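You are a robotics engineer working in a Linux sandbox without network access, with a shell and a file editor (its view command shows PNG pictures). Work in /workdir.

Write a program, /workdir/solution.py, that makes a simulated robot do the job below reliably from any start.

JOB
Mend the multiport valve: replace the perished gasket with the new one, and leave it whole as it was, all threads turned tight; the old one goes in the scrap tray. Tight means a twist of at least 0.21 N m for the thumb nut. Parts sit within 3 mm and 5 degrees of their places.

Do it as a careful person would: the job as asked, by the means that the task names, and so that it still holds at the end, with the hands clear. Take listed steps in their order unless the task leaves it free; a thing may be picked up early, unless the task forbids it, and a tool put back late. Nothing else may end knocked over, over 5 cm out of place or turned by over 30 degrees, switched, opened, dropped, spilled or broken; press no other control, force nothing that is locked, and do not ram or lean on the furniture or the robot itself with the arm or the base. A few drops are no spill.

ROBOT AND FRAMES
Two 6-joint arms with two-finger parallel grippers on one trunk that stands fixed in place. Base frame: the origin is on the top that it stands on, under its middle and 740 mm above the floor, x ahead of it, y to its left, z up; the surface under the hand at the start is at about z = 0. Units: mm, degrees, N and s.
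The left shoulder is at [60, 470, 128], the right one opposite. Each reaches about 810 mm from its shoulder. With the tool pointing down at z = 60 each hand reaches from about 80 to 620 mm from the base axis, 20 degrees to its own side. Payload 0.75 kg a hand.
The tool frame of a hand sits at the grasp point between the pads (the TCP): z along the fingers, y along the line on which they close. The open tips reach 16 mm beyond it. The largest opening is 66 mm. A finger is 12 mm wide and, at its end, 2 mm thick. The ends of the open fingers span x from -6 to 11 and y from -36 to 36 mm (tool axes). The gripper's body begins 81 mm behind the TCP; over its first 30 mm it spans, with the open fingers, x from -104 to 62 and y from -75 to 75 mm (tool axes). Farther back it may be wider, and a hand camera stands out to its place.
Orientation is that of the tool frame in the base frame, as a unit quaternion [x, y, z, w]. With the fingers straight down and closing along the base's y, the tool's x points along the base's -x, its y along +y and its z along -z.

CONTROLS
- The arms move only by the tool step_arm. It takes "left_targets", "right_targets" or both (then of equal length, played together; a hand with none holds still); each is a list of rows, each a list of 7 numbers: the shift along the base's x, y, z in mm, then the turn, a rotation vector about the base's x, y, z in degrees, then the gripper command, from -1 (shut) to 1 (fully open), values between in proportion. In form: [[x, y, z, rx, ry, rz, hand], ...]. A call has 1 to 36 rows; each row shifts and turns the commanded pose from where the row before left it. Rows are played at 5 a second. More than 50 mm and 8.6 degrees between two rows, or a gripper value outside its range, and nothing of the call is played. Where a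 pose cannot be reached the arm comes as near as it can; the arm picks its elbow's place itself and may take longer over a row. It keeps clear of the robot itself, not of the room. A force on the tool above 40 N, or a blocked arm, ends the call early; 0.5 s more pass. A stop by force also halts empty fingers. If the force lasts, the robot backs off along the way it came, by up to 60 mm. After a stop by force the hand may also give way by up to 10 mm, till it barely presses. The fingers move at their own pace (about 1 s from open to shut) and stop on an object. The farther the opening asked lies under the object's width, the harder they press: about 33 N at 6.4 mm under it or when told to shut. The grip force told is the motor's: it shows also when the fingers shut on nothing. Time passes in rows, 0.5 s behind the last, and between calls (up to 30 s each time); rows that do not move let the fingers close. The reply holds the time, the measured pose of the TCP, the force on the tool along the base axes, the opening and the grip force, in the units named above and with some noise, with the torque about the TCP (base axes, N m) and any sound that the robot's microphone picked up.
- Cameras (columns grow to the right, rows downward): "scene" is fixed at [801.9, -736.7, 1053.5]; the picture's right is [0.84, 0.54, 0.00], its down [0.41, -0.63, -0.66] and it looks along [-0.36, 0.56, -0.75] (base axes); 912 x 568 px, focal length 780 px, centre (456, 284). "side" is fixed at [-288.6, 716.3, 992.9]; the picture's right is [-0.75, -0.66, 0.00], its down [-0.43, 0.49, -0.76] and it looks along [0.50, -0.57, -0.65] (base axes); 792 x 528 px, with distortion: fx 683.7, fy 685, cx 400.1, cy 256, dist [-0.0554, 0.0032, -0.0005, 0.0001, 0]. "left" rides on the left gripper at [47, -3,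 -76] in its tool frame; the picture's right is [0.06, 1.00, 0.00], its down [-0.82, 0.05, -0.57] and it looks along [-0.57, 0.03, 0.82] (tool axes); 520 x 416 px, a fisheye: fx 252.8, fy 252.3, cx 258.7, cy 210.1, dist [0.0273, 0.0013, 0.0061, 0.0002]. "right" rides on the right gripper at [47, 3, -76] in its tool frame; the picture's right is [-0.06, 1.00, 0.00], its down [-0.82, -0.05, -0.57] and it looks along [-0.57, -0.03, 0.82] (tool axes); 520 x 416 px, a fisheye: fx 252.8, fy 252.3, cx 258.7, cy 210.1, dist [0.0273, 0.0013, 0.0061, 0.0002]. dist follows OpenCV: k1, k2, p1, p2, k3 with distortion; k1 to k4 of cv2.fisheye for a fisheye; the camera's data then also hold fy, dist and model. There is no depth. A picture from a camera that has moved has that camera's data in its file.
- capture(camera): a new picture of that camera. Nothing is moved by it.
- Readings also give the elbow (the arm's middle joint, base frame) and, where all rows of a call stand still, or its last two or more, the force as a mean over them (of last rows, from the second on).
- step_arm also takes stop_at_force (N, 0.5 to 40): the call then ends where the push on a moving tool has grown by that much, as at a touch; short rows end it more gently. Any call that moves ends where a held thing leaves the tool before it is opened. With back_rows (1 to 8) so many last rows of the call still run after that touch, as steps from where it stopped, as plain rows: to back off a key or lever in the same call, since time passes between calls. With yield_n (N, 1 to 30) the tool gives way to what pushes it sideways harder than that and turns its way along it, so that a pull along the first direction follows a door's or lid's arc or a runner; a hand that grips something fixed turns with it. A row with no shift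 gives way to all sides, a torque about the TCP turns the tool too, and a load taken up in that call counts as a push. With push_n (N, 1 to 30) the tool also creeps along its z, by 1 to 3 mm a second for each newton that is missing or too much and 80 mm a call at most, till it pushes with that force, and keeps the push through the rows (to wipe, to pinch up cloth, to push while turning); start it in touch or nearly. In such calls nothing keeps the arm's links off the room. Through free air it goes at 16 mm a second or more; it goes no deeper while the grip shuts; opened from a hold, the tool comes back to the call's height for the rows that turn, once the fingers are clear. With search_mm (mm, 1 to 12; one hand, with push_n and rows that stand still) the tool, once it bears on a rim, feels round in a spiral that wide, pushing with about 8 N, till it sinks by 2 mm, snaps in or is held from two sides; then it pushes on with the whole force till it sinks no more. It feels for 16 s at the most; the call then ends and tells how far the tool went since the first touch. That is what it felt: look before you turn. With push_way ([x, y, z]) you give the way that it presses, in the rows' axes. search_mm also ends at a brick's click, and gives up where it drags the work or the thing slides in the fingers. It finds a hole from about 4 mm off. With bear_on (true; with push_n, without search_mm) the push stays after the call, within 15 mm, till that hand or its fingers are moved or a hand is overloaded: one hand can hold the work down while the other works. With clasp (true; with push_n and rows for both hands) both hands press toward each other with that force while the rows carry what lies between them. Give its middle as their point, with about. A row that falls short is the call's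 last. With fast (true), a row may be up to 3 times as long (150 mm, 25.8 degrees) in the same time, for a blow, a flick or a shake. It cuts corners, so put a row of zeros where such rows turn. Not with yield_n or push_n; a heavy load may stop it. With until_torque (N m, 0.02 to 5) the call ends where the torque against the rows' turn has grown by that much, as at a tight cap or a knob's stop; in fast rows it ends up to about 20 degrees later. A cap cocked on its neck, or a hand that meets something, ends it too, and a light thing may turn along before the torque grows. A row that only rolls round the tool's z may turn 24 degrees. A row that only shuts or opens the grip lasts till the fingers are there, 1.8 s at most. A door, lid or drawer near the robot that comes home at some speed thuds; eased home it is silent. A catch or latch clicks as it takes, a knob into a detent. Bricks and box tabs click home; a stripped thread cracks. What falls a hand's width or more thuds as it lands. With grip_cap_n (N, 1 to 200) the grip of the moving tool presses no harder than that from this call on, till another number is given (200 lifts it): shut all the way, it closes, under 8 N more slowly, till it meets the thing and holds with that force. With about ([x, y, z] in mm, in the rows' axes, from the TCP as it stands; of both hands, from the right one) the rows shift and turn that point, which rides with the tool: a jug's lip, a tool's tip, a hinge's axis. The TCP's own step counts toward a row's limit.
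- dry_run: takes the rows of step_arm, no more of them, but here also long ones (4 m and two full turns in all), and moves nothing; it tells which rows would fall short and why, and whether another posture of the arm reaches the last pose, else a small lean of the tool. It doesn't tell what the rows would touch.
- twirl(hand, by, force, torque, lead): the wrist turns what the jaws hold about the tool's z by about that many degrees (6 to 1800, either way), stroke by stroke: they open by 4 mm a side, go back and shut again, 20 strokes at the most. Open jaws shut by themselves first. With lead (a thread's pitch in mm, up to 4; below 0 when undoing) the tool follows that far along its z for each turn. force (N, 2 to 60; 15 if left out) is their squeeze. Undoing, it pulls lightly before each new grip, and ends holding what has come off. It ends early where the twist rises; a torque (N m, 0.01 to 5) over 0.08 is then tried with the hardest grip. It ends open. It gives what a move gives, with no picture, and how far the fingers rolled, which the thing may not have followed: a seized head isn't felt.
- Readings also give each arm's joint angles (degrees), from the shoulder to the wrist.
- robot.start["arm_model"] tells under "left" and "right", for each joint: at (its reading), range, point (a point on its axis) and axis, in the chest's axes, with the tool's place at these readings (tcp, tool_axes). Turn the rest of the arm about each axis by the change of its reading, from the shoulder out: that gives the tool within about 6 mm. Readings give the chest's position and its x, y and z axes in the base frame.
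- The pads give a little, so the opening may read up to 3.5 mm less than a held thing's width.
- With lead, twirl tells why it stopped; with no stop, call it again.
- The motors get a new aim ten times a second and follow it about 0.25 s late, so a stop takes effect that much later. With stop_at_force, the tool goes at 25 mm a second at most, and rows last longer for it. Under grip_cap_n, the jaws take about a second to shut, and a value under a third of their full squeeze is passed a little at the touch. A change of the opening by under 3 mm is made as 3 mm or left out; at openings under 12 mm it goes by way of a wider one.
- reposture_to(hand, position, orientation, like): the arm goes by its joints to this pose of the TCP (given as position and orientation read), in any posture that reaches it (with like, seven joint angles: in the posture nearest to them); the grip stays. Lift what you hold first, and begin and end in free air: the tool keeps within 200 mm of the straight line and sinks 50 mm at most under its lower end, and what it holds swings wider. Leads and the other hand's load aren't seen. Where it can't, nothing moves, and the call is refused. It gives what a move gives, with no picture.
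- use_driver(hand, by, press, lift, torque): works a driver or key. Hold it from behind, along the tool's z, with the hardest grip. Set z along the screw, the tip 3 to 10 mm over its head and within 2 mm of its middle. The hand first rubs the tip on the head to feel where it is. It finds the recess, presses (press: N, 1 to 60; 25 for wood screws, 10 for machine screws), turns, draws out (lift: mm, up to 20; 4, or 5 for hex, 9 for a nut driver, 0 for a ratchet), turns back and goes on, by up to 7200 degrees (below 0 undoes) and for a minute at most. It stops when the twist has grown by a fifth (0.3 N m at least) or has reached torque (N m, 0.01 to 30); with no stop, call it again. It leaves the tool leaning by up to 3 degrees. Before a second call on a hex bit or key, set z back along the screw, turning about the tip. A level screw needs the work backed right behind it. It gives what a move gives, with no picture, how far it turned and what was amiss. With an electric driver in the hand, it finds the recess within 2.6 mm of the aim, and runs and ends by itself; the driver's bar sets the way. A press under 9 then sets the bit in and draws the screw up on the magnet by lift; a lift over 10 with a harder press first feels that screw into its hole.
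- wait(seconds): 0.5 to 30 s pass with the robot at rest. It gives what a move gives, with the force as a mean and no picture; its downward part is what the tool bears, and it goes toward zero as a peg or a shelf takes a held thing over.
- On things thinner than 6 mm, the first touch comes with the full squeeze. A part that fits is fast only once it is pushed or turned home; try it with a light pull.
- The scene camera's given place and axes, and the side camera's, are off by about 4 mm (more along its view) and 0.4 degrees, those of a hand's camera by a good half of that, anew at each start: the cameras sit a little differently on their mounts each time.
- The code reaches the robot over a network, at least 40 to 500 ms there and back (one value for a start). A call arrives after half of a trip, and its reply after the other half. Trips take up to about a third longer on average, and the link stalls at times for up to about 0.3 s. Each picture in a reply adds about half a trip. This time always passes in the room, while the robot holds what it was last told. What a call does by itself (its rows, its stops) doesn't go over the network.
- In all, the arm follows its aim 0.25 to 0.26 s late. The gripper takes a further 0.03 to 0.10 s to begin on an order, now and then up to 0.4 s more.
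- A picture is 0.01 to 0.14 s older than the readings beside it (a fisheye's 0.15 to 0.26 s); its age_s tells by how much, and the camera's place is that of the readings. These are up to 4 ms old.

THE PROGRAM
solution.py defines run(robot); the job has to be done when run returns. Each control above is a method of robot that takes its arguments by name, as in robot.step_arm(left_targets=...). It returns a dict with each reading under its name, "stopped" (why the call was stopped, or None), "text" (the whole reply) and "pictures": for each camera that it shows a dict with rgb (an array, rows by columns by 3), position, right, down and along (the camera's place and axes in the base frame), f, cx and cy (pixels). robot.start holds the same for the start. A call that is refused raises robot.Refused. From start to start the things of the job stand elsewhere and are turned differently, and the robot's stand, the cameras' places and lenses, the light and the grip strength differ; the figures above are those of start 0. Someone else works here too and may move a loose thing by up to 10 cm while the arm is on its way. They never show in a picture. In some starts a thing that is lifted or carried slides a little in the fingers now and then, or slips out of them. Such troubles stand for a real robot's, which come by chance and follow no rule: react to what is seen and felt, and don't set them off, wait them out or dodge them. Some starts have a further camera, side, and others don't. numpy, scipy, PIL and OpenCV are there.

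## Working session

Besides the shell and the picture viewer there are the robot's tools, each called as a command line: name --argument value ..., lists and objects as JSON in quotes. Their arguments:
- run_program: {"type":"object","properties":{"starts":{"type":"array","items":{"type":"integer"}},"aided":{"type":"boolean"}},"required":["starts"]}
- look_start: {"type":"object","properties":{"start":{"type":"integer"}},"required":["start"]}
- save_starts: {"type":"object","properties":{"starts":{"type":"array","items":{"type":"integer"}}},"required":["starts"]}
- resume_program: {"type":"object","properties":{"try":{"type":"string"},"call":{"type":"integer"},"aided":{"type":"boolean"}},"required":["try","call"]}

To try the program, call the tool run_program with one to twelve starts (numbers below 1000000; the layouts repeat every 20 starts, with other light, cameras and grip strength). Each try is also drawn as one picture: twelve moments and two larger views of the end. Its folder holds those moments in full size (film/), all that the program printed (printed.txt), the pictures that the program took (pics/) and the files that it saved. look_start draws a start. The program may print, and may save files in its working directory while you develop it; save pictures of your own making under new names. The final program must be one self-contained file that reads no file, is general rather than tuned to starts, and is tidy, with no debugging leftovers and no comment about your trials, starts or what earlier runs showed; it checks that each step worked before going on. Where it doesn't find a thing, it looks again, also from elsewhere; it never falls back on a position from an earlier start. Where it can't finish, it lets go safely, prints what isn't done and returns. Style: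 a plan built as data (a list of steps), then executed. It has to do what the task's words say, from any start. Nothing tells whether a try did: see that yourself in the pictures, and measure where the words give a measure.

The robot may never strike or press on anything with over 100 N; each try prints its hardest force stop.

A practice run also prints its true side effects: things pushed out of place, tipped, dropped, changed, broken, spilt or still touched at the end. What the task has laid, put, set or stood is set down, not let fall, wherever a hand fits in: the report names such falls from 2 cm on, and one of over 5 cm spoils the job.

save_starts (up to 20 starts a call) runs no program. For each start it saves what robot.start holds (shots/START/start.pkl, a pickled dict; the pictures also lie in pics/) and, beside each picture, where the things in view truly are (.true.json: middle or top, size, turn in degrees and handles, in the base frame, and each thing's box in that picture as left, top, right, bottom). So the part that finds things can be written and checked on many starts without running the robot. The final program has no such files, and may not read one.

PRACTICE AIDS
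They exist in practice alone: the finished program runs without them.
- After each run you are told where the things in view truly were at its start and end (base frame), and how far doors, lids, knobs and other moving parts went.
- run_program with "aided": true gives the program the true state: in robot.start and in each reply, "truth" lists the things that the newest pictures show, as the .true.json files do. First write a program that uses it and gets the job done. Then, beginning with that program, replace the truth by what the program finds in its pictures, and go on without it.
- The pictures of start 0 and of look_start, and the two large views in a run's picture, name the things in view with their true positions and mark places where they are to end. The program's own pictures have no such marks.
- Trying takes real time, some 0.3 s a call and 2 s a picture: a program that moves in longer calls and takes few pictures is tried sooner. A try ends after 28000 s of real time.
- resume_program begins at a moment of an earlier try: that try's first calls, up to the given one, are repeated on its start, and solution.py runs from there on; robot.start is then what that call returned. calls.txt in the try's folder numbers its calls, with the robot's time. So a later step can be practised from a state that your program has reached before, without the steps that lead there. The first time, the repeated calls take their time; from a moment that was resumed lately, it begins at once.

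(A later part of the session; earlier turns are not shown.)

```bash
cd /workdir; ls dev | head -100; wc -l dev/geom.py dev/solid.py dev/fit.py dev/hand.py dev/parts.py dev/find.py dev/arm.py dev/room.py dev/job.py; cat dev/mk.sh; cat dev/final.sh; ls runs | tail -15
```

```text
D1.pkl
D2.pkl
arm.py
arm_old.py
arm_v3.py
arm_v6.py
base0.py
build.py
calib.py
calls.py
cfg.py
data.py
devrun.py
draw.py
ed.py
final.sh
find.py
find_v5.py
find_v6.py
fingerfit.pkl
fingers.pkl
fit.py
fit_old.py
fit_v3.py
geom.py
hand.py
hand_v1.py
harness.py
head.txt
job.py
job_v1.py
job_v2.py
job_v3.py
job_v4.py
job_v5.py
job_v6.py
kin.pkl
lagan.py
lagan2.py
mk.sh
model0.py
model1.py
model2.py
mont.py
offl.py
ov.py
parts.py
parts_v5.py
parts_v6.py
room.py
room_v1.py
room_v2.py
room_v3.py
room_v5.py
room_v6.py
sets.pkl
show.py
sim_look.py
solid.py
solid_v3.py
t1.py
t10.py
t11.py
t12.py
t13.py
t14.py
t15.py
t16.py
t17.py
t2.py
t20.py
t21.py
t22.py
t23.py
t24.py
t25.py
t26.py
t27.py
t28.py
t29.py
t3.py
t30.py
t31.py
t32.py
t33.py
t34.py
t35.py
t36.py
t37.py
t38.py
t39.py
t4.py
t40.py
t41.py
t42.py
t43.py
t44.py
t45.py
t46.py
t47.py
  132 dev/geom.py
  142 dev/solid.py
  138 dev/fit.py
   76 dev/hand.py
  140 dev/parts.py
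  212 dev/find.py
  271 dev/arm.py
  213 dev/room.py
  668 dev/job.py
 1992 total
#!/bin/bash
# usage: mk.sh LAST [RUN STEP]
cd /workdir
R=None; [ -n "$2" ] && R="('$2', $3)"
echo "RESUME, LAST, LIMIT, PATCH, DROP, SCEN = $R, $1, ${LIMIT:-4000}, ${PATCH:-None}, ${DROP:-None}, ${SCEN:-None}" > dev/cfg.py
python3 dev/build.py geom solid fit hand parts find arm room job harness cfg devrun && python3 -c "import solution"
[ -n "$2" ] && python3 -c "import pickle; print('call', pickle.load(open('/workdir/runs/$2/state.pkl','rb'))[$3]['call'])"
true
#!/bin/bash
cd /workdir
python3 dev/build.py geom solid fit hand parts find arm room job
(cat dev/head.txt; grep -v '# DEV$' solution.py) > /tmp/sol.py && mv /tmp/sol.py solution.py
python3 -c "import solution" && wc solution.py
awk 'length>125' solution.py | wc -l
041_start85
041_start86
041_start87
042_start0
042_start1
042_start11
042_start13
042_start15
042_start17
042_start2
042_start3
042_start4
042_start6
042_start7
042_start9
```

```bash
cd /workdir; cat dev/job.py
```

```text
from room import *


# ---------------------------------------------------------------- looking

DOUBTS = {"seated": (0.8, 0.8, 0.4, 0.3, 0.3, 1.5), "loose": (4, 4, 1.5, 0.7, 0.7, 4),
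          "astray": (4, 4, 4, 4, 4, 4), "held": (2.5, 0.4, 2.5, 0.2, 4, 2)}
OUTLOOKS = [(170, 240), (380, 240), (330, 450)]  # places on each arm's side from which the bench is seen


def convincing(thing, expected):
    """Whether a fit is to be believed: the farther it is from the expected pose, the more edges have to bear it out."""
    return thing.seen > 15 and thing.support > 0.37 + 0.03 * min(norm(twist(inv(expected) @ thing.T)), 6)


class Scout:
    """Moves the hands about and keeps the room's record true to what their cameras show."""

    def __init__(self, robot):
        self.robot, self.view, self.arms = robot, None, [Arm(robot, side) for side in ("left", "right")]
        self.room, self.busy = Room(self.arms), None
        self.parts, self.body = self.room.parts, self.room.parts["body"]

    def travel(self, arm, q):
        """Take an arm to these joint angles, once the other is out of its way."""
        if self.busy not in (None, arm):
            self.retire(self.busy)
        self.busy = arm
        arm.follow(self.room.route(arm, q), rest=2)

    def retire(self, arm):
        self.travel(arm, arm.solve(pose((290, 490 * arm.outward, 260)) @ DOWN))
        self.busy = None

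    def visit(self, arm, point, away, roll=0.0):
        """Point the hand at a place from that far away, if it can be done."""
        q = self.room.vantage(arm, point, away, roll)
        if q is not None:
            arm.opening = 0.0 if arm.load else OPEN
            self.travel(arm, q)
        return q is not None

    def known(self):
        """The parts whose looks and places are known."""
        return [part for part in self.parts.values() if part.state != "lost" and part.name != "leaflet"]

    def model(self, arm, part, T, times=1):
        """A part at a pose, ready to be fitted with so many times the doubt that its state leaves."""
        doubt = None if part.state == "fixed" else times * np.array(DOUBTS[part.state])
        return Thing(part.kind.solids, T, doubt, pivot=inv(T) @ arm.T @ arm.pads if part is arm.load else part.kind.middle(T))

    def refit(self, arm, part, things):
        """Seek farther for a part that fits badly; for a load, through every way in which it may have swung."""
        others = [Thing(other.solids, other.T, None, False) for other in things.values() if other is not things[part]]
        swings = range(-140, 141, 20) if part is arm.load and things[part].support < 0.55 else ()
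        tries = [self.model(arm, part, T, 3) for T in [arm.T @ arm.swung(angle) for angle in swings] or [part.T]]
        for thing in tries:
            fit(self.view, [thing, *others], None, (30, 22, 16, 10, 6, 4, 2.5, 2))
        say("wide", part.name, things[part].support, *(f"{t.seen}/{t.support:.2f}" for t in tries))  # DEV
        best = max(tries + [things[part]], key=lambda thing: thing.seen * thing.support ** 2)
        return best if best.support > things[part].support + 0.2 else things[part]

    def look(self, arm, target=None, rough=False):
        """Fit what is near the hand to a new picture, and give the parts that are where they were thought to be.

        The valve's body corrects the arm's readings; the poses of the target and of the load are renewed.
        """
        view = self.view = arm.view()
        if arm.load:
            arm.load.T = arm.T @ arm.hold
        note_view(self, arm)  # DEV
        things = {part: self.model(arm, part, part.T) for part in self.known() if norm((part.T - view.T)[:2, 3]) < 330}
        if not any(thing.edges for thing in things.values()):
            return set()
        doubt, reaches = [2, 2, 2, 0.7, 0.7, 0.7], (10, 6, 4, 2.5, 2)
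        if rough:
            bounds = self.body.T[:2, 3:] + [-70, 70]
            shown = candidates(view, VALVE.solids, VALVE.paints, [yaw_of(self.body.T)], bounds, 1)[0][0]
            view.T = self.body.T @ inv(shown) @ view.T
            doubt, reaches = [12, 12, 8, 4, 4, 4], (16, 12, 8, 5, 3, 2)
        fit(view, list(things.values()), doubt, reaches, inv(arm.mount))
        for part in things.keys() & {target, arm.load}:
            if things[part].support < 0.7:
                things[part] = self.refit(arm, part, things)
        seen = {part for part, thing in things.items() if convincing(thing, part.T)}
        before = arm.T  # DEV
        if self.body in seen and things[self.body].seen > 60:
            arm.learn(view.T @ inv(arm.mount), view.covariance)
        shift = arm.T @ arm.mount @ inv(view.T)
        note_look(self, arm, things, shift, before, target)  # DEV
        view.T = arm.T @ arm.mount
        for part in seen & {target, arm.load}:
            part.T = shift @ things[part].T
        if arm.load in seen:
            arm.hold = inv(arm.T) @ arm.load.T
        for part in things.keys() - {target}:
            if part.state == "loose" and things[part].due > 30 and things[part].support < 0.2:
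                say("gone?", part.name, things[part].due, things[part].support)  # DEV
                self.spot(part, self.suspect(part, part.T[:3, 3]), 0.65)
        return seen

    def seat_of(self, part):
        return self.body.T @ SEATS[part.name]

    def misfit(self, part, seat):
        """How far a part is from its seat: sideways, upward, tilted and turned."""
        d = inv(seat) @ part.T
        return norm(d[:2, 3]), d[2, 3], tilt_of(d), wrap(yaw_of(d), part.kind.period) if part.kind.period else 0.0

    def suspect(self, part, aim):
        """The poses, with their scores, at which the last picture suggests a lost part round a place."""
        view, kind = self.view, KINDS[part.name]
        for other in self.room.standing(part):
            if other.kind is kind or other.name == "leaflet":
                view.hide(apply(other.T, other.kind.shell))
        guessed = [guess for level in ((0, 12) if kind.packing else (0,))
                   for guess in guesses(view, kind, aim[:2, None] + [-170, 170], level)]
        if part.name in SEATS and norm(part.T[:2, 3] - self.body.T[:2, 3]) < 200:
            seat = raised(self.seat_of(part), min(part.turns, THREAD))
            turns = np.array([seat[:3, :3], part.T[:3, :3]])
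            guessed += zip((pose(seat[:3, 3], R) for R in turns), painted(view, kind, seat[None, :3, 3], turns))
            for level in (seat[2, 3] + 12, 107 if self.parts["cover"].state == "seated" else 80):
                guessed += guesses(view, kind, self.body.T[:2, 3:] + [-90, 90], level, 2)
        if kind.grips and part.name not in NUTS:
            guessed += [guess for T, _ in best_first(guessed)[:3] for guess in tilted(view, kind, T)]
        return best_first(guessed)

    def spot(self, part, guessed, least=0.5):
        """Take the best of the guesses for a lost part's pose, if the last picture bears it out."""
        others = [Thing(other.kind.solids, other.T, None, False) for other in self.known() if other is not part]
        thing = find(self.view, KINDS[part.name], guessed, others, least)
        note_spot(self, part, thing)  # DEV
        if thing is None:
            return False
        part.T, part.state, part.kind = thing.T, "astray", KINDS[part.name].at(thing.T)
        shell = apply(part.T, part.kind.shell)
        if shell[:, 2].min() < 15:
            sunk = [z - 100 * self.room.space(shell + [0, 0, z], part, 0.0).mean() for z in range(8)]
            part.T = raised(part.T, np.argmin(sunk))
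            part.state = "loose" if part.kind.rests_at(part.T) else "astray"
        if part.name in NUTS:
            aside, up, tilt, _ = self.misfit(part, self.seat_of(part))
            if aside < 3 and abs(up) < THREAD + 3 and tilt < 6:
                part.state, part.turns = "seated", up
        if part.kind.packing and part.state == "loose" and 6 < part.T[2, 3]:
            self.parts["card"].T, self.parts["card"].state = flat(*part.T[:2, 3]), "fixed"
        return True

    def glance(self, part, aim, away, roll=0.0):
        """Look at a place with the hand that holds something, or else the nearer one; give the guesses for a part."""
        arms = [arm for arm in self.arms if arm.load] or sorted(self.arms, key=lambda arm: norm(aim - arm.shoulder))
        arm = next((arm for arm in arms if self.visit(arm, aim, away, roll)), None)
        if arm is None:
            return []
        self.look(arm)
        return self.suspect(part, aim)

    def locate(self, part):
        """Look for a lost part round where it was last, then all over the bench.

        Where its colours show, the hand looks closely at that place, from up to three sides.
        """
        last, tried = part.T[:3, 3] * [1, 1, 0], []
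        aims = [last] + [last + polar(110, angle) for angle in (45, 135, 225, 315)]
        aims += [np.array([x, side * y, 0.0]) for side in (1, -1) for x, y in OUTLOOKS]
        for aim in aims:
            guessed = self.glance(part, aim, 240)
            for roll, least in ((0, 0.68), (80, 0.6), (-80, 0.5)):
                hints = [(T @ part.kind.middle(T))[:3, 3] for T, score in guessed if score > 0.17]
                hint = next((hint for hint in hints if all(norm((hint - old)[:2]) > 50 for old in tried)), None)
                if hint is None:
                    break
                guessed = self.glance(part, hint, 50 + 1.4 * part.kind.size, roll)
                if self.spot(part, guessed, least):
                    return
            else:
                tried.append(hint)
        raise Trouble(f"the {part.name} is not to be found")

    def find_valve(self):
        def views():
            for camera in ("scene", "side"):
                if camera in self.robot.start["pictures"]:
                    yield View(self.robot.capture(camera=camera)["pictures"][camera])
            for arm in self.arms:
                if self.visit(arm, (220, 40 * arm.outward, 0), 330):
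                    yield arm.view()

        for view in views():
            valve = find(view, VALVE, guesses(view, VALVE, BENCH))
            if valve:
                self.body.T, self.body.state = flat(*valve.T[:2, 3], 0, yaw_of(valve.T)), "fixed"
                for name in SEATS.keys() - {"new gasket"}:
                    self.parts[name].T, self.parts[name].state = self.body.T @ SEATS[name], "seated"
                return
        raise Trouble("the valve is not to be found")

    def find_camera(self, arm):
        """Learn how a camera sits on its hand, from pictures of the fingers before several backgrounds."""
        shots = [(View(self.robot.start["pictures"][arm.side]), OPEN)]
        for roll in (70, -70, 140, 0):
            shots.append((arm.view(), arm.gap))
            arm.mount, share = fit_mount(shots, mount_of(arm.side))
            say("mount", twist(inv(mount_of(arm.side)) @ arm.mount), share)  # DEV
            if share > 0.7:
                return
            self.visit(arm, (290, 400 * arm.outward, 0), 260, roll)
        raise Trouble(f"the {arm.side} camera does not show its fingers")

    def calibrate(self, arm):
        """Learn the error of an arm's readings from three views of the valve."""
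        count = 0
        for away, roll in ((130, 0), (90, 80), (60, -80), (110, 130), (80, -130), (160, 40)):
            if count < 3 and self.visit(arm, raised(self.body.T, 148)[:3, 3], away, roll):
                count += self.body in self.look(arm, rough=not count)
        if count < 3:
            raise Trouble(f"the {arm.side} camera does not show the valve")

    def recentre(self, arm):
        """Put down to the first sight of the valve what an arm has taken for the shift of its stand."""
        for part in self.room.standing(self.parts["robot"]):
            part.T = flat(*-arm.error[6:8]) @ part.T
        arm.error[6:8] = 0

    def survey(self):
        """Find the valve, tune both arms on it, and map the rest of the bench."""
        for arm in self.arms:
            self.busy = None
            self.retire(arm)
            self.find_camera(arm)
        self.find_valve()
        for arm in self.arms:
            self.calibrate(arm)
            if arm is self.arms[0]:
                self.recentre(arm)
            for x, y in OUTLOOKS:
                aim = np.array([x, y * arm.outward, 0.0])
                if self.visit(arm, aim, 300):
                    self.look(arm)
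                    self.room.floor.add(self.view)
                    for name in ("new gasket", "tray"):
                        if self.parts[name].state == "lost":
                            self.spot(self.parts[name], self.suspect(self.parts[name], aim), 0.6)
        leaflet = self.room.floor.leaflet()
        if leaflet is not None:
            self.parts["leaflet"].T, self.parts["leaflet"].state = leaflet, "fixed"
        for name in ("new gasket", "tray"):
            if self.parts[name].state == "lost":
                self.locate(self.parts[name])


# ---------------------------------------------------------------- handling

TIGHT = 0.38  # N m at the wrist, which leaves well over the twist asked for once its friction is taken off
FIRM = 0.31   # N m that will do if the pads slip before that
SWUNG = 14.0  # degrees by which a load may swing in the fingers before it is put down and taken anew


class Spanner:
    """A hand round a thumb nut. It keeps count of how many turns the nut is from tight."""

    def __init__(self, arm, nut, seat, grasp, yaw):
        self.arm, self.nut, self.seat, self.grasp, self.yaw = arm, nut, seat, grasp, yaw

    def pose(self, yaw, turns):
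        return self.seat @ flat(0, 0, np.clip(turns, 0, THREAD), yaw) @ self.grasp

    def swing(self, to, opening, **options):
        """Go round the nut to a yaw; with shut fingers the nut turns too."""
        arm, nut, shut, start = self.arm, self.nut, not opening, self.yaw
        yaws = np.linspace(start, to, int(abs(to - start) / 8) + 2)[1:]
        if shut and arm.opening:
            arm.settle(self.pose(start, nut.turns), 2.0, 3.0)
        arm.opening = opening
        stopped = arm.follow(arm.trace([self.pose(yaw, nut.turns + shut * (yaw - start) / 360) for yaw in yaws]),
                             touching=shut, **options)
        middle = (start + to) / 2
        self.yaw = middle + wrap(yaw_of(inv(self.seat) @ arm.T @ inv(self.grasp)) - middle)
        nut.turns += shut * (self.yaw - start) / 360
        note_swing(self, shut, stopped)  # DEV
        if shut and abs(arm.gap - nut.kind.width) > 4:
            raise Trouble(f"the fingers have lost {nut.name}")
        return stopped


class Mechanic(Scout):
    """The steps of the job. Each starts from the room as it is, so it can be tried again."""

    def ways(self, part, goals):
        """Where a part may go, best first, each as a function of the arm: to its goals, or down to be taken anew."""
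        return [goals] * (tilt_of(part.T) < 60) + [partial(self.room.spots, part, rest) for rest in part.kind.stages]
< truncated lines 292-329 >
....pull(45):
            self.release(arm, state)
            if part.name in NUTS:
                part.state, part.turns = "seated", THREAD - 0.8
            raise Trouble(f"the {part.name} does not come away")
        arm.move(raised(part.T @ grasp, part.kind.lift), 5.0)
        if part.kind.hang:
            arm.rise(part.kind.hang)
        self.check_load(arm)

    def check_load(self, arm, in_the_open=True):
        """See how the load lies in the fingers now. Close to its seat it may be hard to see."""
        part = arm.load
        if arm.gap < 0.5 * part.kind.width:
            raise Trouble(f"the {part.name} has slipped out")
        if part not in self.look(arm) and in_the_open:
            raise Trouble(f"the {part.name} is not seen in the fingers")
        if part.kind.hang and abs(arm.swing) > SWUNG:
            raise Trouble(f"the {part.name} has swung in the fingers")

    def carry(self, part, goals):
        """Bring a part over one of its goals; where no grasp serves for that, by way of the table."""
        for _ in range(6):
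            if part.state != "held":
                self.pick(part, goals)
            arm, ways = self.busy, self.ways(part, goals)
            options = ((way, self.room.deliver(arm, part, inv(arm.hold), way(arm), 0.3)) for way in ways)
            way, found = next((option for option in options if option[1]), (None, None))
            if found is None:
                break
            self.travel(arm, arm.lifted(found[1], part.kind.hang))
            self.check_load(arm)
            if way is goals:
                return arm, found[0]
            if found[0][2, :3] @ LEVER_HANGING[2, :3] > 0.99:
                self.lay(arm)
            else:
                self.set_down(arm, found[0])
        raise Trouble(f"the {part.name} cannot be taken to its place")

    def height(self, arm, goal):
        return (arm.T @ arm.hold)[2, 3] - goal[2, 3]

    def sink(self, arm, goal, start, end):
        """Lower the load between two heights over its goal, in short steps; tell whether it came to bear."""
        behind = 0.0
        for height in np.linspace(start, end, int(np.ceil((start - end) / 2.2)) + 1)[1:]:
            arm.move(raised(goal, height) @ inv(arm.hold), 2.3, 1, touching=True)
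            note_sink(self, arm, goal, height)  # DEV
            before, behind = behind, self.height(arm, goal) - height
            if (behind > 3.2 and behind > before + 1.2 > 2.2) or (behind > 1 and arm.borne > 19):
                return True
        return False

    def release(self, arm, state="loose"):
        """Let go of the load, and see from above how it has come to lie."""
        part = arm.load
        arm.relax()
        part.T, part.state, arm.load = arm.T @ arm.hold, state, None
        arm.grip(part.kind.opening)
        arm.move(arm.T @ pose(36 * arm.T[2, :3] * [1, 0, 1]), 6.0)
        if part not in self.look(arm, part):
            part.state = "lost"

    def set_down(self, arm, goal):
        part = arm.load
        arm.move(raised(goal, 5) @ inv(arm.hold), rest=1)
        if not self.sink(arm, goal, 5, -12) or self.height(arm, goal) > 5:
            raise Trouble(f"the {part.name} does not come to stand")
        self.release(arm)
        if part.state == "lost" or tilt_of(goal) > 15:
            part.state = "lost"
            self.locate(part)

    def lay(self, arm):
        """Put down a load that has swung in the fingers."""
        poses = self.room.draw(arm)
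        self.travel(arm, arm.solve(raised(poses[0], 30)))
        arm.move(raised(poses[0], 16), 5.0, 1)
        self.sink(arm, poses[0] @ arm.hold, 16, -8)
        offsets = np.linspace(arm.T[2, 3] - poses[0][2, 3] - 1, 0, len(poses))
        arm.follow(arm.trace([raised(T, offset) for T, offset in zip(poses, offsets)]), touching=True)
        arm.hold = arm.swung(-arm.slant)
        self.release(arm)

    def let_go(self, arm):
        """Lower a load, however it lies in the fingers, till it bears on a free spot, and open them."""
        if not any(self.visit(arm, group[0][:3, 3], 125) for group in self.room.spots(arm.load, UPRIGHT, arm)):
            raise Trouble(f"there is no place to lay the {arm.load.name} down")
        self.sink(arm, raised(arm.T @ arm.hold, -125), 125, 0)
        self.release(arm)

    def enter(self, arm, goal, mouth):
        """Line the load up over a height at which it enters something, and lower it in; if it bears, feel for the way."""
        for _ in range(4):
            if self.height(arm, goal) < mouth + 1:
                arm.move(raised(arm.T, mouth + 4 - self.height(arm, goal)), 3.0, 1)
            arm.move(raised(goal, mouth + 4) @ inv(arm.hold), 6.0)
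            self.check_load(arm, False)
            arm.settle(raised(goal, mouth + 2.5) @ inv(arm.hold), 0.5, 1.3, arm.hold[:3, 3])
            self.sink(arm, goal, mouth + 2.5, mouth - 6)
            if self.height(arm, goal) > mouth - 2.5:
                arm.relax()
                arm.press(5, 3, search_mm=4)
            if self.height(arm, goal) < mouth - 2.5 and norm((arm.T @ arm.hold - goal)[:2, 3]) < 4:
                return
        raise Trouble(f"the {arm.load.name} does not go in")

    def reach_round(self, nut):
        """Put an open hand round a nut. Gives its spanner, the ends of its strokes and the pose by which it came."""
        seat = self.seat_of(nut)
        sweep = self.room.sweep(nut, seat)
        if sweep is None:
            raise Trouble(f"{nut.name} cannot be turned")
        arm, grasp, (lo, hi) = sweep
        yaw = (lo + hi) / 2
        spanner = Spanner(arm, nut, seat, grasp, yaw)
        stroke = spanner.pose(yaw, nut.turns)
        for lean in sum(LEANS, ()):
            entry = stroke @ pose((0, 0, nut.kind.pad), turn("y", lean)) @ pose((0, 0, -nut.kind.pad))
            q = self.room.reach(arm, nut, entry)
            if q is not None:
                arm.opening = nut.kind.opening
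                self.travel(arm, q)
                if nut not in self.look(arm, nut) or self.misfit(nut, seat)[0] > 4:
                    nut.state = "lost"
                    raise Trouble(f"{nut.name} is not on its stud")
                arm.move(entry, rest=1)
                if lean:
                    arm.move(stroke, rest=1)
                return spanner, lo, hi, inv(stroke) @ entry
        raise Trouble(f"the hand cannot get round {nut.name}")

    def leave(self, spanner, yaw, entry):
        arm, nut = spanner.arm, spanner.nut
        arm.relax()
        spanner.swing(yaw, nut.kind.opening)
        nut.T = raised(spanner.seat, np.clip(nut.turns, 0, THREAD))
        entry = spanner.pose(yaw, nut.turns) @ entry
        arm.move(entry, rest=0)
        arm.move(raised(entry, 34), 6.0)

    # -- the steps

    def unscrew(self, name):
        """Undo a nut. The last strokes end with a pull, so that the fingers never open round a nut that is free."""
        nut = self.parts[name]
        if nut.state == "lost":
            self.locate(nut)
        if nut.state != "seated":
            return
        spanner, lo, hi, entry = self.reach_round(nut)
        arm = spanner.arm
        for _ in range(int(8 * 360 / (hi - lo)) + 2):
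            spanner.swing(lo, nut.kind.opening)
            spanner.swing(min(hi, lo + max(90, 360 * (THREAD + 0.4 - nut.turns))), 0.0, grip_cap_n=200)
            if nut.turns > THREAD - 0.7 and arm.pull(16):
                arm.load, arm.grasp, arm.hold, nut.state = nut, spanner.grasp, inv(spanner.grasp), "held"
                arm.rise(nut.kind.lift)
                return self.check_load(arm)
        self.leave(spanner, (lo + hi) / 2, entry)
        raise Trouble(f"{name} does not come off")

    def park(self, name):
        part = self.parts[name]
        if name in NUTS:
            self.unscrew(name)
        if part.state != "loose" or part.T[2, 3] > 10 or tilt_of(part.T) > 15:
            self.set_down(*self.carry(part, partial(self.room.spots, part, part.kind.rests[0])))

    def scrap(self, name):
        part, tray = self.parts[name], self.parts["tray"]

        def goals(_):
            return [[flat(*tray.T[:2, 3], 4, yaw) for yaw in range(0, 360, 15)]]

        for _ in range(3):
            if tray.state == "lost":
                self.locate(tray)
            arm, goal = self.carry(part, goals)
            if tray not in self.look(arm, tray):
                tray.state = "lost"
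            elif norm(tray.T[:2, 3] - goal[:2, 3]) < 12:
                self.set_down(arm, pose((*tray.T[:2, 3], 4), goal[:3, :3]))
                if norm(part.T[:2, 3] - tray.T[:2, 3]) < 30:
                    return
        raise Trouble(f"the {name} is not in the tray")

    def fit_in(self, name):
        part = self.parts[name]
        part.turns = THREAD if name in NUTS else 0.0
        seat = raised(self.seat_of(part), part.turns)
        if name == "lever":
            seat[:2, 3] = self.parts["rotor"].T[:2, 3]
        period = part.kind.period
        yaws = [period * round(yaw_of(inv(seat) @ part.T) / period)] if period else range(0, 360, 15)
        arm, goal = self.carry(part, lambda _: [[seat @ flat(0, 0, 0, yaw) for yaw in yaws]])
        for mouth in part.kind.mouths:
            self.enter(arm, goal, mouth)
        arm.heard = ""
        if self.height(arm, goal) > 4:
            arm.move(raised(goal, 3) @ inv(arm.hold), 3.0, 1, touching=True)
        self.sink(arm, goal, self.height(arm, goal), -5)
        for force in (14, 20, 28):
            if name == "lever" and "snap" not in arm.heard:
                arm.press(force, 14)
                note_sink(self, arm, goal, force)  # DEV
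        snapped = "snap" in arm.heard
        self.check_load(arm, False)
        say("held misfit", name, *self.misfit(part, seat))  # DEV
        if not snapped and norm(self.misfit(part, seat)[:2]) > 4.5:
            raise Trouble(f"the {name} has not gone down into its place")
        self.release(arm)
        aside, up, tilt, yaw = self.misfit(part, seat)
        say("misfit", name, aside, up, tilt, yaw, snapped)  # DEV
        sits = snapped and abs(up) < 5 if name == "lever" else abs(up) < 2.4 and tilt < 3 and abs(yaw) < 3.5
        if part.state == "lost" or aside > 2.4 or not sits:
            if name == "lever":
                self.park(name)
                self.align("rotor")
            raise Trouble(f"the {name} does not sit in its place")
        part.T, part.state = seat @ flat(0, 0, 0, yaw_of(inv(seat) @ part.T)), "seated"

    def screw(self, name):
        nut = self.parts[name]
        if nut.state == "lost":
            self.locate(nut)
        if nut.state != "seated":
            self.fit_in(name)
        spanner, lo, hi, entry = self.reach_round(nut)
        arm, tight, firm = spanner.arm, False, 0
        for _ in range(int(9 * 360 / (hi - lo)) + 4):
            spanner.swing(hi, nut.kind.opening)
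            if spanner.swing(lo, 0.0, grip_cap_n=24, until_torque=0.2) or -arm.wrist_torque > 0.2:
                for _ in range(6):
                    if not tight and spanner.yaw > lo + 4:
                        spanner.swing(max(lo, spanner.yaw - 9), 0.0, grip_cap_n=200)
                        firm += -arm.wrist_torque > FIRM
                        tight = -arm.wrist_torque > TIGHT or firm > 4
            if tight:
                break
        self.leave(spanner, (lo + hi) / 2, entry)
        nut.state = "loose"
        seen = nut in self.look(arm, nut)
        nut.state = "seated"
        up = self.misfit(nut, spanner.seat)[1]
        say("screwed", name, nut.turns, up, tight)  # DEV
        if not (tight and seen and up < 2):
            nut.turns = np.clip(up, 0.0, THREAD)
            if tight and seen:
                self.unscrew(name)
            raise Trouble(f"{name} is not tight")

    def align(self, name):
        """Turn the rotor or the lever in its seat till it points as it did."""
        part = self.parts[name]
        seat = self.seat_of(part)
        for _ in range(4):
            arm, grasp = self.approach(part, lambda _: [[seat]])
            yaw = self.misfit(part, seat)[3]
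            say("yaw", name, yaw)  # DEV
            if abs(yaw) < 2:
                return
            self.take(arm, part, grasp)
            arm.move(part.T @ flat(0, 0, 0, -yaw) @ inv(arm.hold), 4.0, touching=True)
            self.release(arm, "seated")
        raise Trouble(f"the {name} does not point as it did")

    def clear_hands(self):
        if self.busy:
            self.retire(self.busy)

    # -- troubles

    def recover(self):
        """After a trouble: note a load that is gone, free the fingers, back off, and put down a load that is awry."""
        arm = self.busy
        if arm is None:
            return
        arm.relax()
        if arm.load and arm.gap < 0.5 * arm.load.kind.width:
            arm.load.T, arm.load.state, arm.load = arm.T @ arm.hold, "lost", None
        if not arm.load:
            arm.grip(min(OPEN, max(arm.opening, arm.gap + 14 * (not arm.opening))))
        hang = arm.load.kind.hang if arm.load else 0.0
        if arm.T[2, 3] < 230:
            arm.rise(36 + hang)
        if arm.load and arm.load not in self.look(arm):
            self.let_go(arm)
        elif hang and abs(arm.swing) > SWUNG:
            self.lay(arm)

    def attempt(self, step, *names):
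        """Try a step a few times; tell whether it was done."""
        for tries in range(7):
            try:
                if tries:
                    self.recover()
                step(self, *names)
                return True
            except (Trouble, self.robot.Refused) as trouble:
                print(f"{step.__name__} {' '.join(names)}: {trouble}")
        return False

    def unload(self):
        if self.busy and self.busy.load:
            self.let_go(self.busy)

    def give_up(self):
        """Put down what is held and take the hands away."""
        for step in (Mechanic.recover, Mechanic.unload, Mechanic.clear_hands):
            self.attempt(step)


PLAN = [
    (Mechanic.survey,),
    (Mechanic.park, "lever"),
    *[(step, nut) for nut in NUTS for step in (Mechanic.unscrew, Mechanic.park)],
    (Mechanic.park, "cover"),
    (Mechanic.park, "rotor"),
    (Mechanic.scrap, "old gasket"),
    (Mechanic.fit_in, "new gasket"),
    (Mechanic.fit_in, "rotor"),
    (Mechanic.fit_in, "cover"),
    *[(step, nut) for nut in NUTS for step in (Mechanic.fit_in, Mechanic.screw)],
    (Mechanic.align, "rotor"),
    (Mechanic.fit_in, "lever"),
    (Mechanic.align, "lever"),
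    (Mechanic.clear_hands,),
]


def run(robot):
    mechanic = Mechanic(robot)
    for done, step in enumerate(PLAN):
        if not mechanic.attempt(*step):
            mechanic.give_up()
            print("Not done:", "; ".join(" ".join([action.__name__, *names]) for action, *names in PLAN[done:]))
            return
    print("The valve is whole again, with the new gasket in it; the old one is in the tray.")
```

```bash
cd /workdir; sed -n 288,332p dev/job.py; cat dev/parts.py
```

```text
    def ways(self, part, goals):
        """Where a part may go, best first, each as a function of the arm: to its goals, or down to be taken anew."""
        return [goals] * (tilt_of(part.T) < 60) + [partial(self.room.spots, part, rest) for rest in part.kind.stages]

    def approach(self, part, goals):
        """Bring an open hand over a part, with a grasp that serves for its way, and see that it is still there."""
        for _ in range(5):
            if part.state == "lost":
                self.locate(part)
            part.kind = KINDS[part.name].at(part.T)
            choice = next(filter(None, (self.room.choose(part, way) for way in self.ways(part, goals))), None)
            if choice is None:
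                raise Trouble(f"no grasp takes the {part.name} to its place")
            arm, grasp, q = choice
            arm.opening, was = part.kind.opening, part.T
            self.travel(arm, q)
            if part not in self.look(arm, part):
                part.state = "lost"
            elif norm(twist(inv(was) @ part.T)) < 10:
                return arm, grasp
        raise Trouble(f"the {part.name} does not stay in sight")

    def take(self, arm, part, grasp):
        """Go down to a part and shut the fingers on it."""
        arm.move(raised(part.T @ grasp, 2), rest=1)
        arm.settle(part.T @ grasp, 0.9, 1.3)
        arm.relax()
        arm.grip(0.0)
        note_arm(self, arm, "took", part)  # DEV
        if not 0.8 * part.kind.width - 1 < arm.gap < 1.05 * part.kind.width + 1.3:
            part.state = "lost"
            raise Trouble(f"the fingers missed the {part.name}")
        squared = twist(inv(arm.T) @ part.T @ grasp) * [1, 0, 1, 0, 1, 1]
        arm.load, arm.grasp, arm.hold, part.state = part, grasp, nudge(squared) @ inv(grasp), "held"

    def pick(self, part, goals):
        """Take a part and lift it."""
        arm, grasp = self.approach(part, goals)
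        state = part.state
        self.take(arm, part, grasp)
        if not arm.pull(45):
            self.release(arm, state)
            if part.name in NUTS:
                part.state, part.turns = "seated", THREAD - 0.8
from hand import *


# ---------------------------------------------------------------- the things of the job
# Each model has its origin on its axis, at its underside; the arrows and the lever point along -x.

STUDS = [polar(84, angle) for angle in (0, 115, -115)]
SPOKES = [flat(0, 0, 0, 72 * k) for k in range(5)]
EARS = [flat(0, 0, 0, angle) for angle in (0, 115, -115)]
PORTS = [flat(0, 0, 34, angle) @ pose(R=turn("y", 90)) for angle in (0, 90, -90)]


def arrow(tip, base, half_width, z):
    return prism("red", [(-tip, 0), (-base, -half_width), (-base, half_width)], z, z + 0.1)


def wheel(paint):
    return ([tube(paint, 52.0, 0, 8, bore=46.4)] + [block(paint, (12, 47), (-2.6, 2.6), (0, 8), f) for f in SPOKES]
            + [tube(paint, 12.9, 0, 8, bore=7.0)])


BODY = ([block("plate", (-84.7, 84.7), (-84.7, 84.7), (0, 4.2)), tube("beige", 59, 4.2, 67.5, bore=45.2)]
        + [tube("beige", 21.5, 50, 98.7, bore=17, frame=f) for f in PORTS]
        + [tube("black", 25.2, 85.7, 97.8, bore=21, frame=f) for f in PORTS]
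        + [tube("beige", 11.0, 65.7, 75, (84, 0), frame=f) for f in EARS]
        + [block("beige", (55, 84), (-10.9, 10.9), (65.7, 75), f) for f in EARS]
        + [tube("steel", 2.3, 75, 93, (84, 0), frame=f) for f in EARS]
        + [tube("beige", 63.8, 67.5, 75, bore=52.8)])
CHAMBERS = ([tube("pit", 45.1, 20, 68, bore=44.9, edges=False), tube("pit", 45, 20, 30, edges=False),
             tube("beige", 52.8, 68, 69, bore=45), arrow(62.5, 54.6, 4.8, 75)]
            + [block("beige", (10, 46), (-3.5, 3.5), (68.7, 69), f) for f in SPOKES]
            + [block("pit", (10, 45), (-3.5, 3.5), (30, 68.7), f, edges=False) for f in SPOKES]
            + [tube("pit", 13.1, 30, 68.7, edges=False), tube("beige", 13.1, 68.7, 69), tube("steel", 5.5, 69, 81.4)])
COVER = ([tube("black", 10.9, 0, 5.6, (84, 0), 4.0, f) for f in EARS]
         + [block("black", (55, 78.5), (-8.8, 8.8), (0, 5.6), f) for f in EARS]
         + [tube("black", 62.9, 0, 5.6, bore=54), tube("black", 57.4, 5.6, 28, bore=54),
            tube("black", 57.4, 28, 32, bore=9.6), tube("black", 19.5, 32, 49.6, bore=9.6)])
LABELS = [block("white", (near, far), (-half, half), (32, 32.1), flat(0, 0, 0, angle))
          for angle, near, far, half in ((0, 36, 46, 18), (90, 36, 45, 18), (180, 37, 47, 21), (270, 35, 44, 27))]
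ROTOR = [tube("white", 50.2, 0, 7.8), arrow(45, 21.5, 10.9, 7.8), arrow(5.6, -3.9, 4.2, 66), tube("white", 8.9, 7.8, 66)]
NUT = [tube("brass", 9.0, 0, 3.3), tube("brass", 5.9, 3.3, 31.3), tube("blue", 14.3, 31.3, 46)]
LEVER = [block("red", (-65.1, 0), (-7.7, 7.7), (7, 17.5)), tube("red", 14.95, 0.8, 18.7), tube("socket", 9.5, 0.7, 0.8)]
LEVER_SIDE = [block("red", (-65.1, 0), (-6.7, 6.7), (5, 19)), tube("red", 14.95, 0, 20), tube("socket", 9.5, -0.1, 0)]
CARD = [tube("card", 62, 0, 3, edges=False)]
TRAY = ([block("red", (far - 2.5, far), (-half, half), (4, 32), flat(0, 0, 0, 45 * k))
         for k, (far, half) in enumerate([(78.5, 71.5), (106.0, 5.0)] * 4)]
        + [block("red", (-75, 75), (-75, 75), (-6, 4), edges=False)])
LEAFLET = [block("paper", (-96, 96), (-210, 210), (0, 2)),
           block("paper", (0, 3), (-210, 210), (0, 304), pose((-96, 0, 2), turn("y", 30)))]
ROBOT = ([tube("black", 55, 0, 90, edges=False), tube("black", 30, 90, 700, edges=False)]
         + [tube("black", 105, 0, 100, (60, y), edges=False) for y in (470, -470)])


UPRIGHT, LYING, ROLLING, TIPPING, UPENDED = (pose((0, 0, z), turn("y", tilt)) for z, tilt in
                                             ((0, 0), (9.2, 81.5), (14.3, 90), (32.4, 115), (46, 180)))  # of a nut
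COVER_UPENDED = pose((0, 0, 49.6), turn("y", 180))
LEVER_FLAT, LEVER_UPENDED, LEVER_HANGING = (pose((0, 0, z), turn("y", tilt)) for z, tilt in
                                            ((-0.3, -3.5), (18.7, 180), (65, -90)))
LEVER_SIDEWAYS, LEVER_TIPPING = ({side: pose((0, 0, z), turn("y", -6.4) @ turn("x", side * roll)) for side in (1, -1)}
                                 for z, roll in ((15, 90), (9.5, 42)))


@dataclass(eq=False)
class Kind:
    """A kind of thing: how it looks, how the hand takes it and how it goes into its seat."""
    solids: list
    paints: tuple = ()        # the colours by which it is found
    period: float = 360.0     # the turn after which it looks the same; 0 if it is round
    sketch: list = None       # a plainer model to find it by
    rests: tuple = (UPRIGHT,)   # the ways in which it can lie on the table, the proper one first
    stages: tuple = (UPRIGHT,)  # the ways in which it is put down to be taken anew, the best first
    packing: list = None      # what it comes on, 12 mm over the table
    grips: list = ()          # where the middle of the pads goes, with the heading of the hand
    pad: float = 0.0          # how far ahead of the TCP that middle is
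    width: float = 0.0        # the fingers' gap when they hold it
    opening: float = 0.0      # the fingers' gap round it
    mouths: tuple = ()        # the heights over its seat at which it enters something
    lift: float = 40.0        # how far it is lifted to come clear of its seat
    hang: float = 0.0         # how much higher it is carried, if it is gripped off its middle and may swing down
    fallen: list = ()         # the kinds as which it is handled when it has fallen over and lies as in their last stage

    def __post_init__(self):
        self.shell = outline([(*solid[:4], True) for solid in self.solids], np.array([0, 0, 2e4]), 9.0)[0]
        self.size = float(np.linalg.norm(self.shell, axis=1).max())

    def at(self, T):
        return next((kind for kind in self.fallen if kind.stages[-1][2, :3] @ T[2, :3] > 0.7), self)

    def rests_at(self, T):
        """Whether a thing that has the pose T lies as it would on a level top."""
        return any(norm(T[2, :3] - rest[2, :3]) < 0.03 for rest in self.rests)

    def middle(self, T):
        """The base's axes at the middle of a thing that has the pose T, in the thing's frame."""
        return pose((0, 0, self.shell[:, 2].mean()), T[:3, :3].T)


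def all_round(height):
    return [flat(0, 0, height, heading) for heading in range(0, 360, 15)]


def gasket(paint, packing=None):
    return Kind(wheel(paint), (paint,), 72.0, packing=packing, pad=13.5, width=4.2, opening=18.0,
                grips=[f @ flat(25, 0, 6, heading) for f in SPOKES for heading in (0, 180)], mouths=(14, 6), hang=58.0)


SEATS = {"lever": flat(0, 0, 129), "cover": flat(0, 0, 75), "rotor": flat(0, 0, 77),
         "old gasket": flat(0, 0, 69), "new gasket": flat(0, 0, 69),
         **{f"nut {k + 1}": flat(*stud[:2], 81) for k, stud in enumerate(STUDS)}}
THREAD = 6.0  # the height, and the number of turns, between a nut that rests on its stud and a tight one
NUTS = [name for name in SEATS if name.startswith("nut")]
KINDS = {
    "lever": Kind(LEVER, ("red",), rests=(LEVER_FLAT, LEVER_UPENDED, *LEVER_SIDEWAYS.values()), stages=(LEVER_FLAT,),
                  grips=[flat(0, 0, 12.5, a + b) for a in (0, 180) for b in (0, 20, -20)], pad=7.5, width=28.9,
                  opening=46.0, mouths=(14,), hang=48.0),
    "cover": Kind(COVER, ("black",), sketch=COVER + LABELS, rests=(UPRIGHT, COVER_UPENDED), grips=all_round(42),
                  pad=9, width=39.4, opening=56.0, mouths=(42, 18), lift=85.0),
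    "rotor": Kind(ROTOR, ("white", "red"), grips=all_round(58), pad=8, width=17.0, opening=36.0, mouths=(6,)),
    "old gasket": gasket("worn"),
    "new gasket": gasket("black", CARD),
    **dict.fromkeys(NUTS, Kind(NUT, ("blue", "brass"), 0.0, grips=all_round(39), pad=6.5, width=27.3, opening=42.0,
                               mouths=(6,), rests=(UPRIGHT, LYING, ROLLING, UPENDED),
                               stages=(UPRIGHT, LYING, TIPPING, UPENDED))),
    "card": Kind(CARD),
    "tray": Kind(TRAY, ("red",), 90.0, [block("red", (-80, 80), (-80, 80), (0, 18))]),
    "leaflet": Kind(LEAFLET),
    "robot": Kind(ROBOT),
    "body": Kind(BODY + CHAMBERS),
}
VALVE = Kind(BODY + [s for name in ["cover", *NUTS, "lever"] for s in placed(KINDS[name].solids, SEATS[name])],
             ("blue", "red", "black"))
KINDS["cover"].fallen = [
    replace(KINDS["cover"], stages=(COVER_UPENDED,), pad=11, width=21.5, opening=36.0, lift=40.0, hang=110.0,
            grips=[f @ flat(84, 0, 3.5, heading) for f in EARS for heading in (0, 180)])]
KINDS["lever"].fallen = [
    replace(KINDS["lever"], stages=(LEVER_HANGING, LEVER_UPENDED), pad=10.5,
            grips=[flat(0, 0, 9.5, heading) for heading in (0, 180)]),
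    *(replace(KINDS["lever"], solids=LEVER_SIDE, stages=(LEVER_TIPPING[side], LEVER_SIDEWAYS[side]), pad=12, width=13.5,
              opening=25.0, grips=[pose((-28, 0, 12), turn("x", -90 * side)) @ flat(0, 0, 0, heading) for heading in (0, 180)])
      for side in (1, -1))]
```

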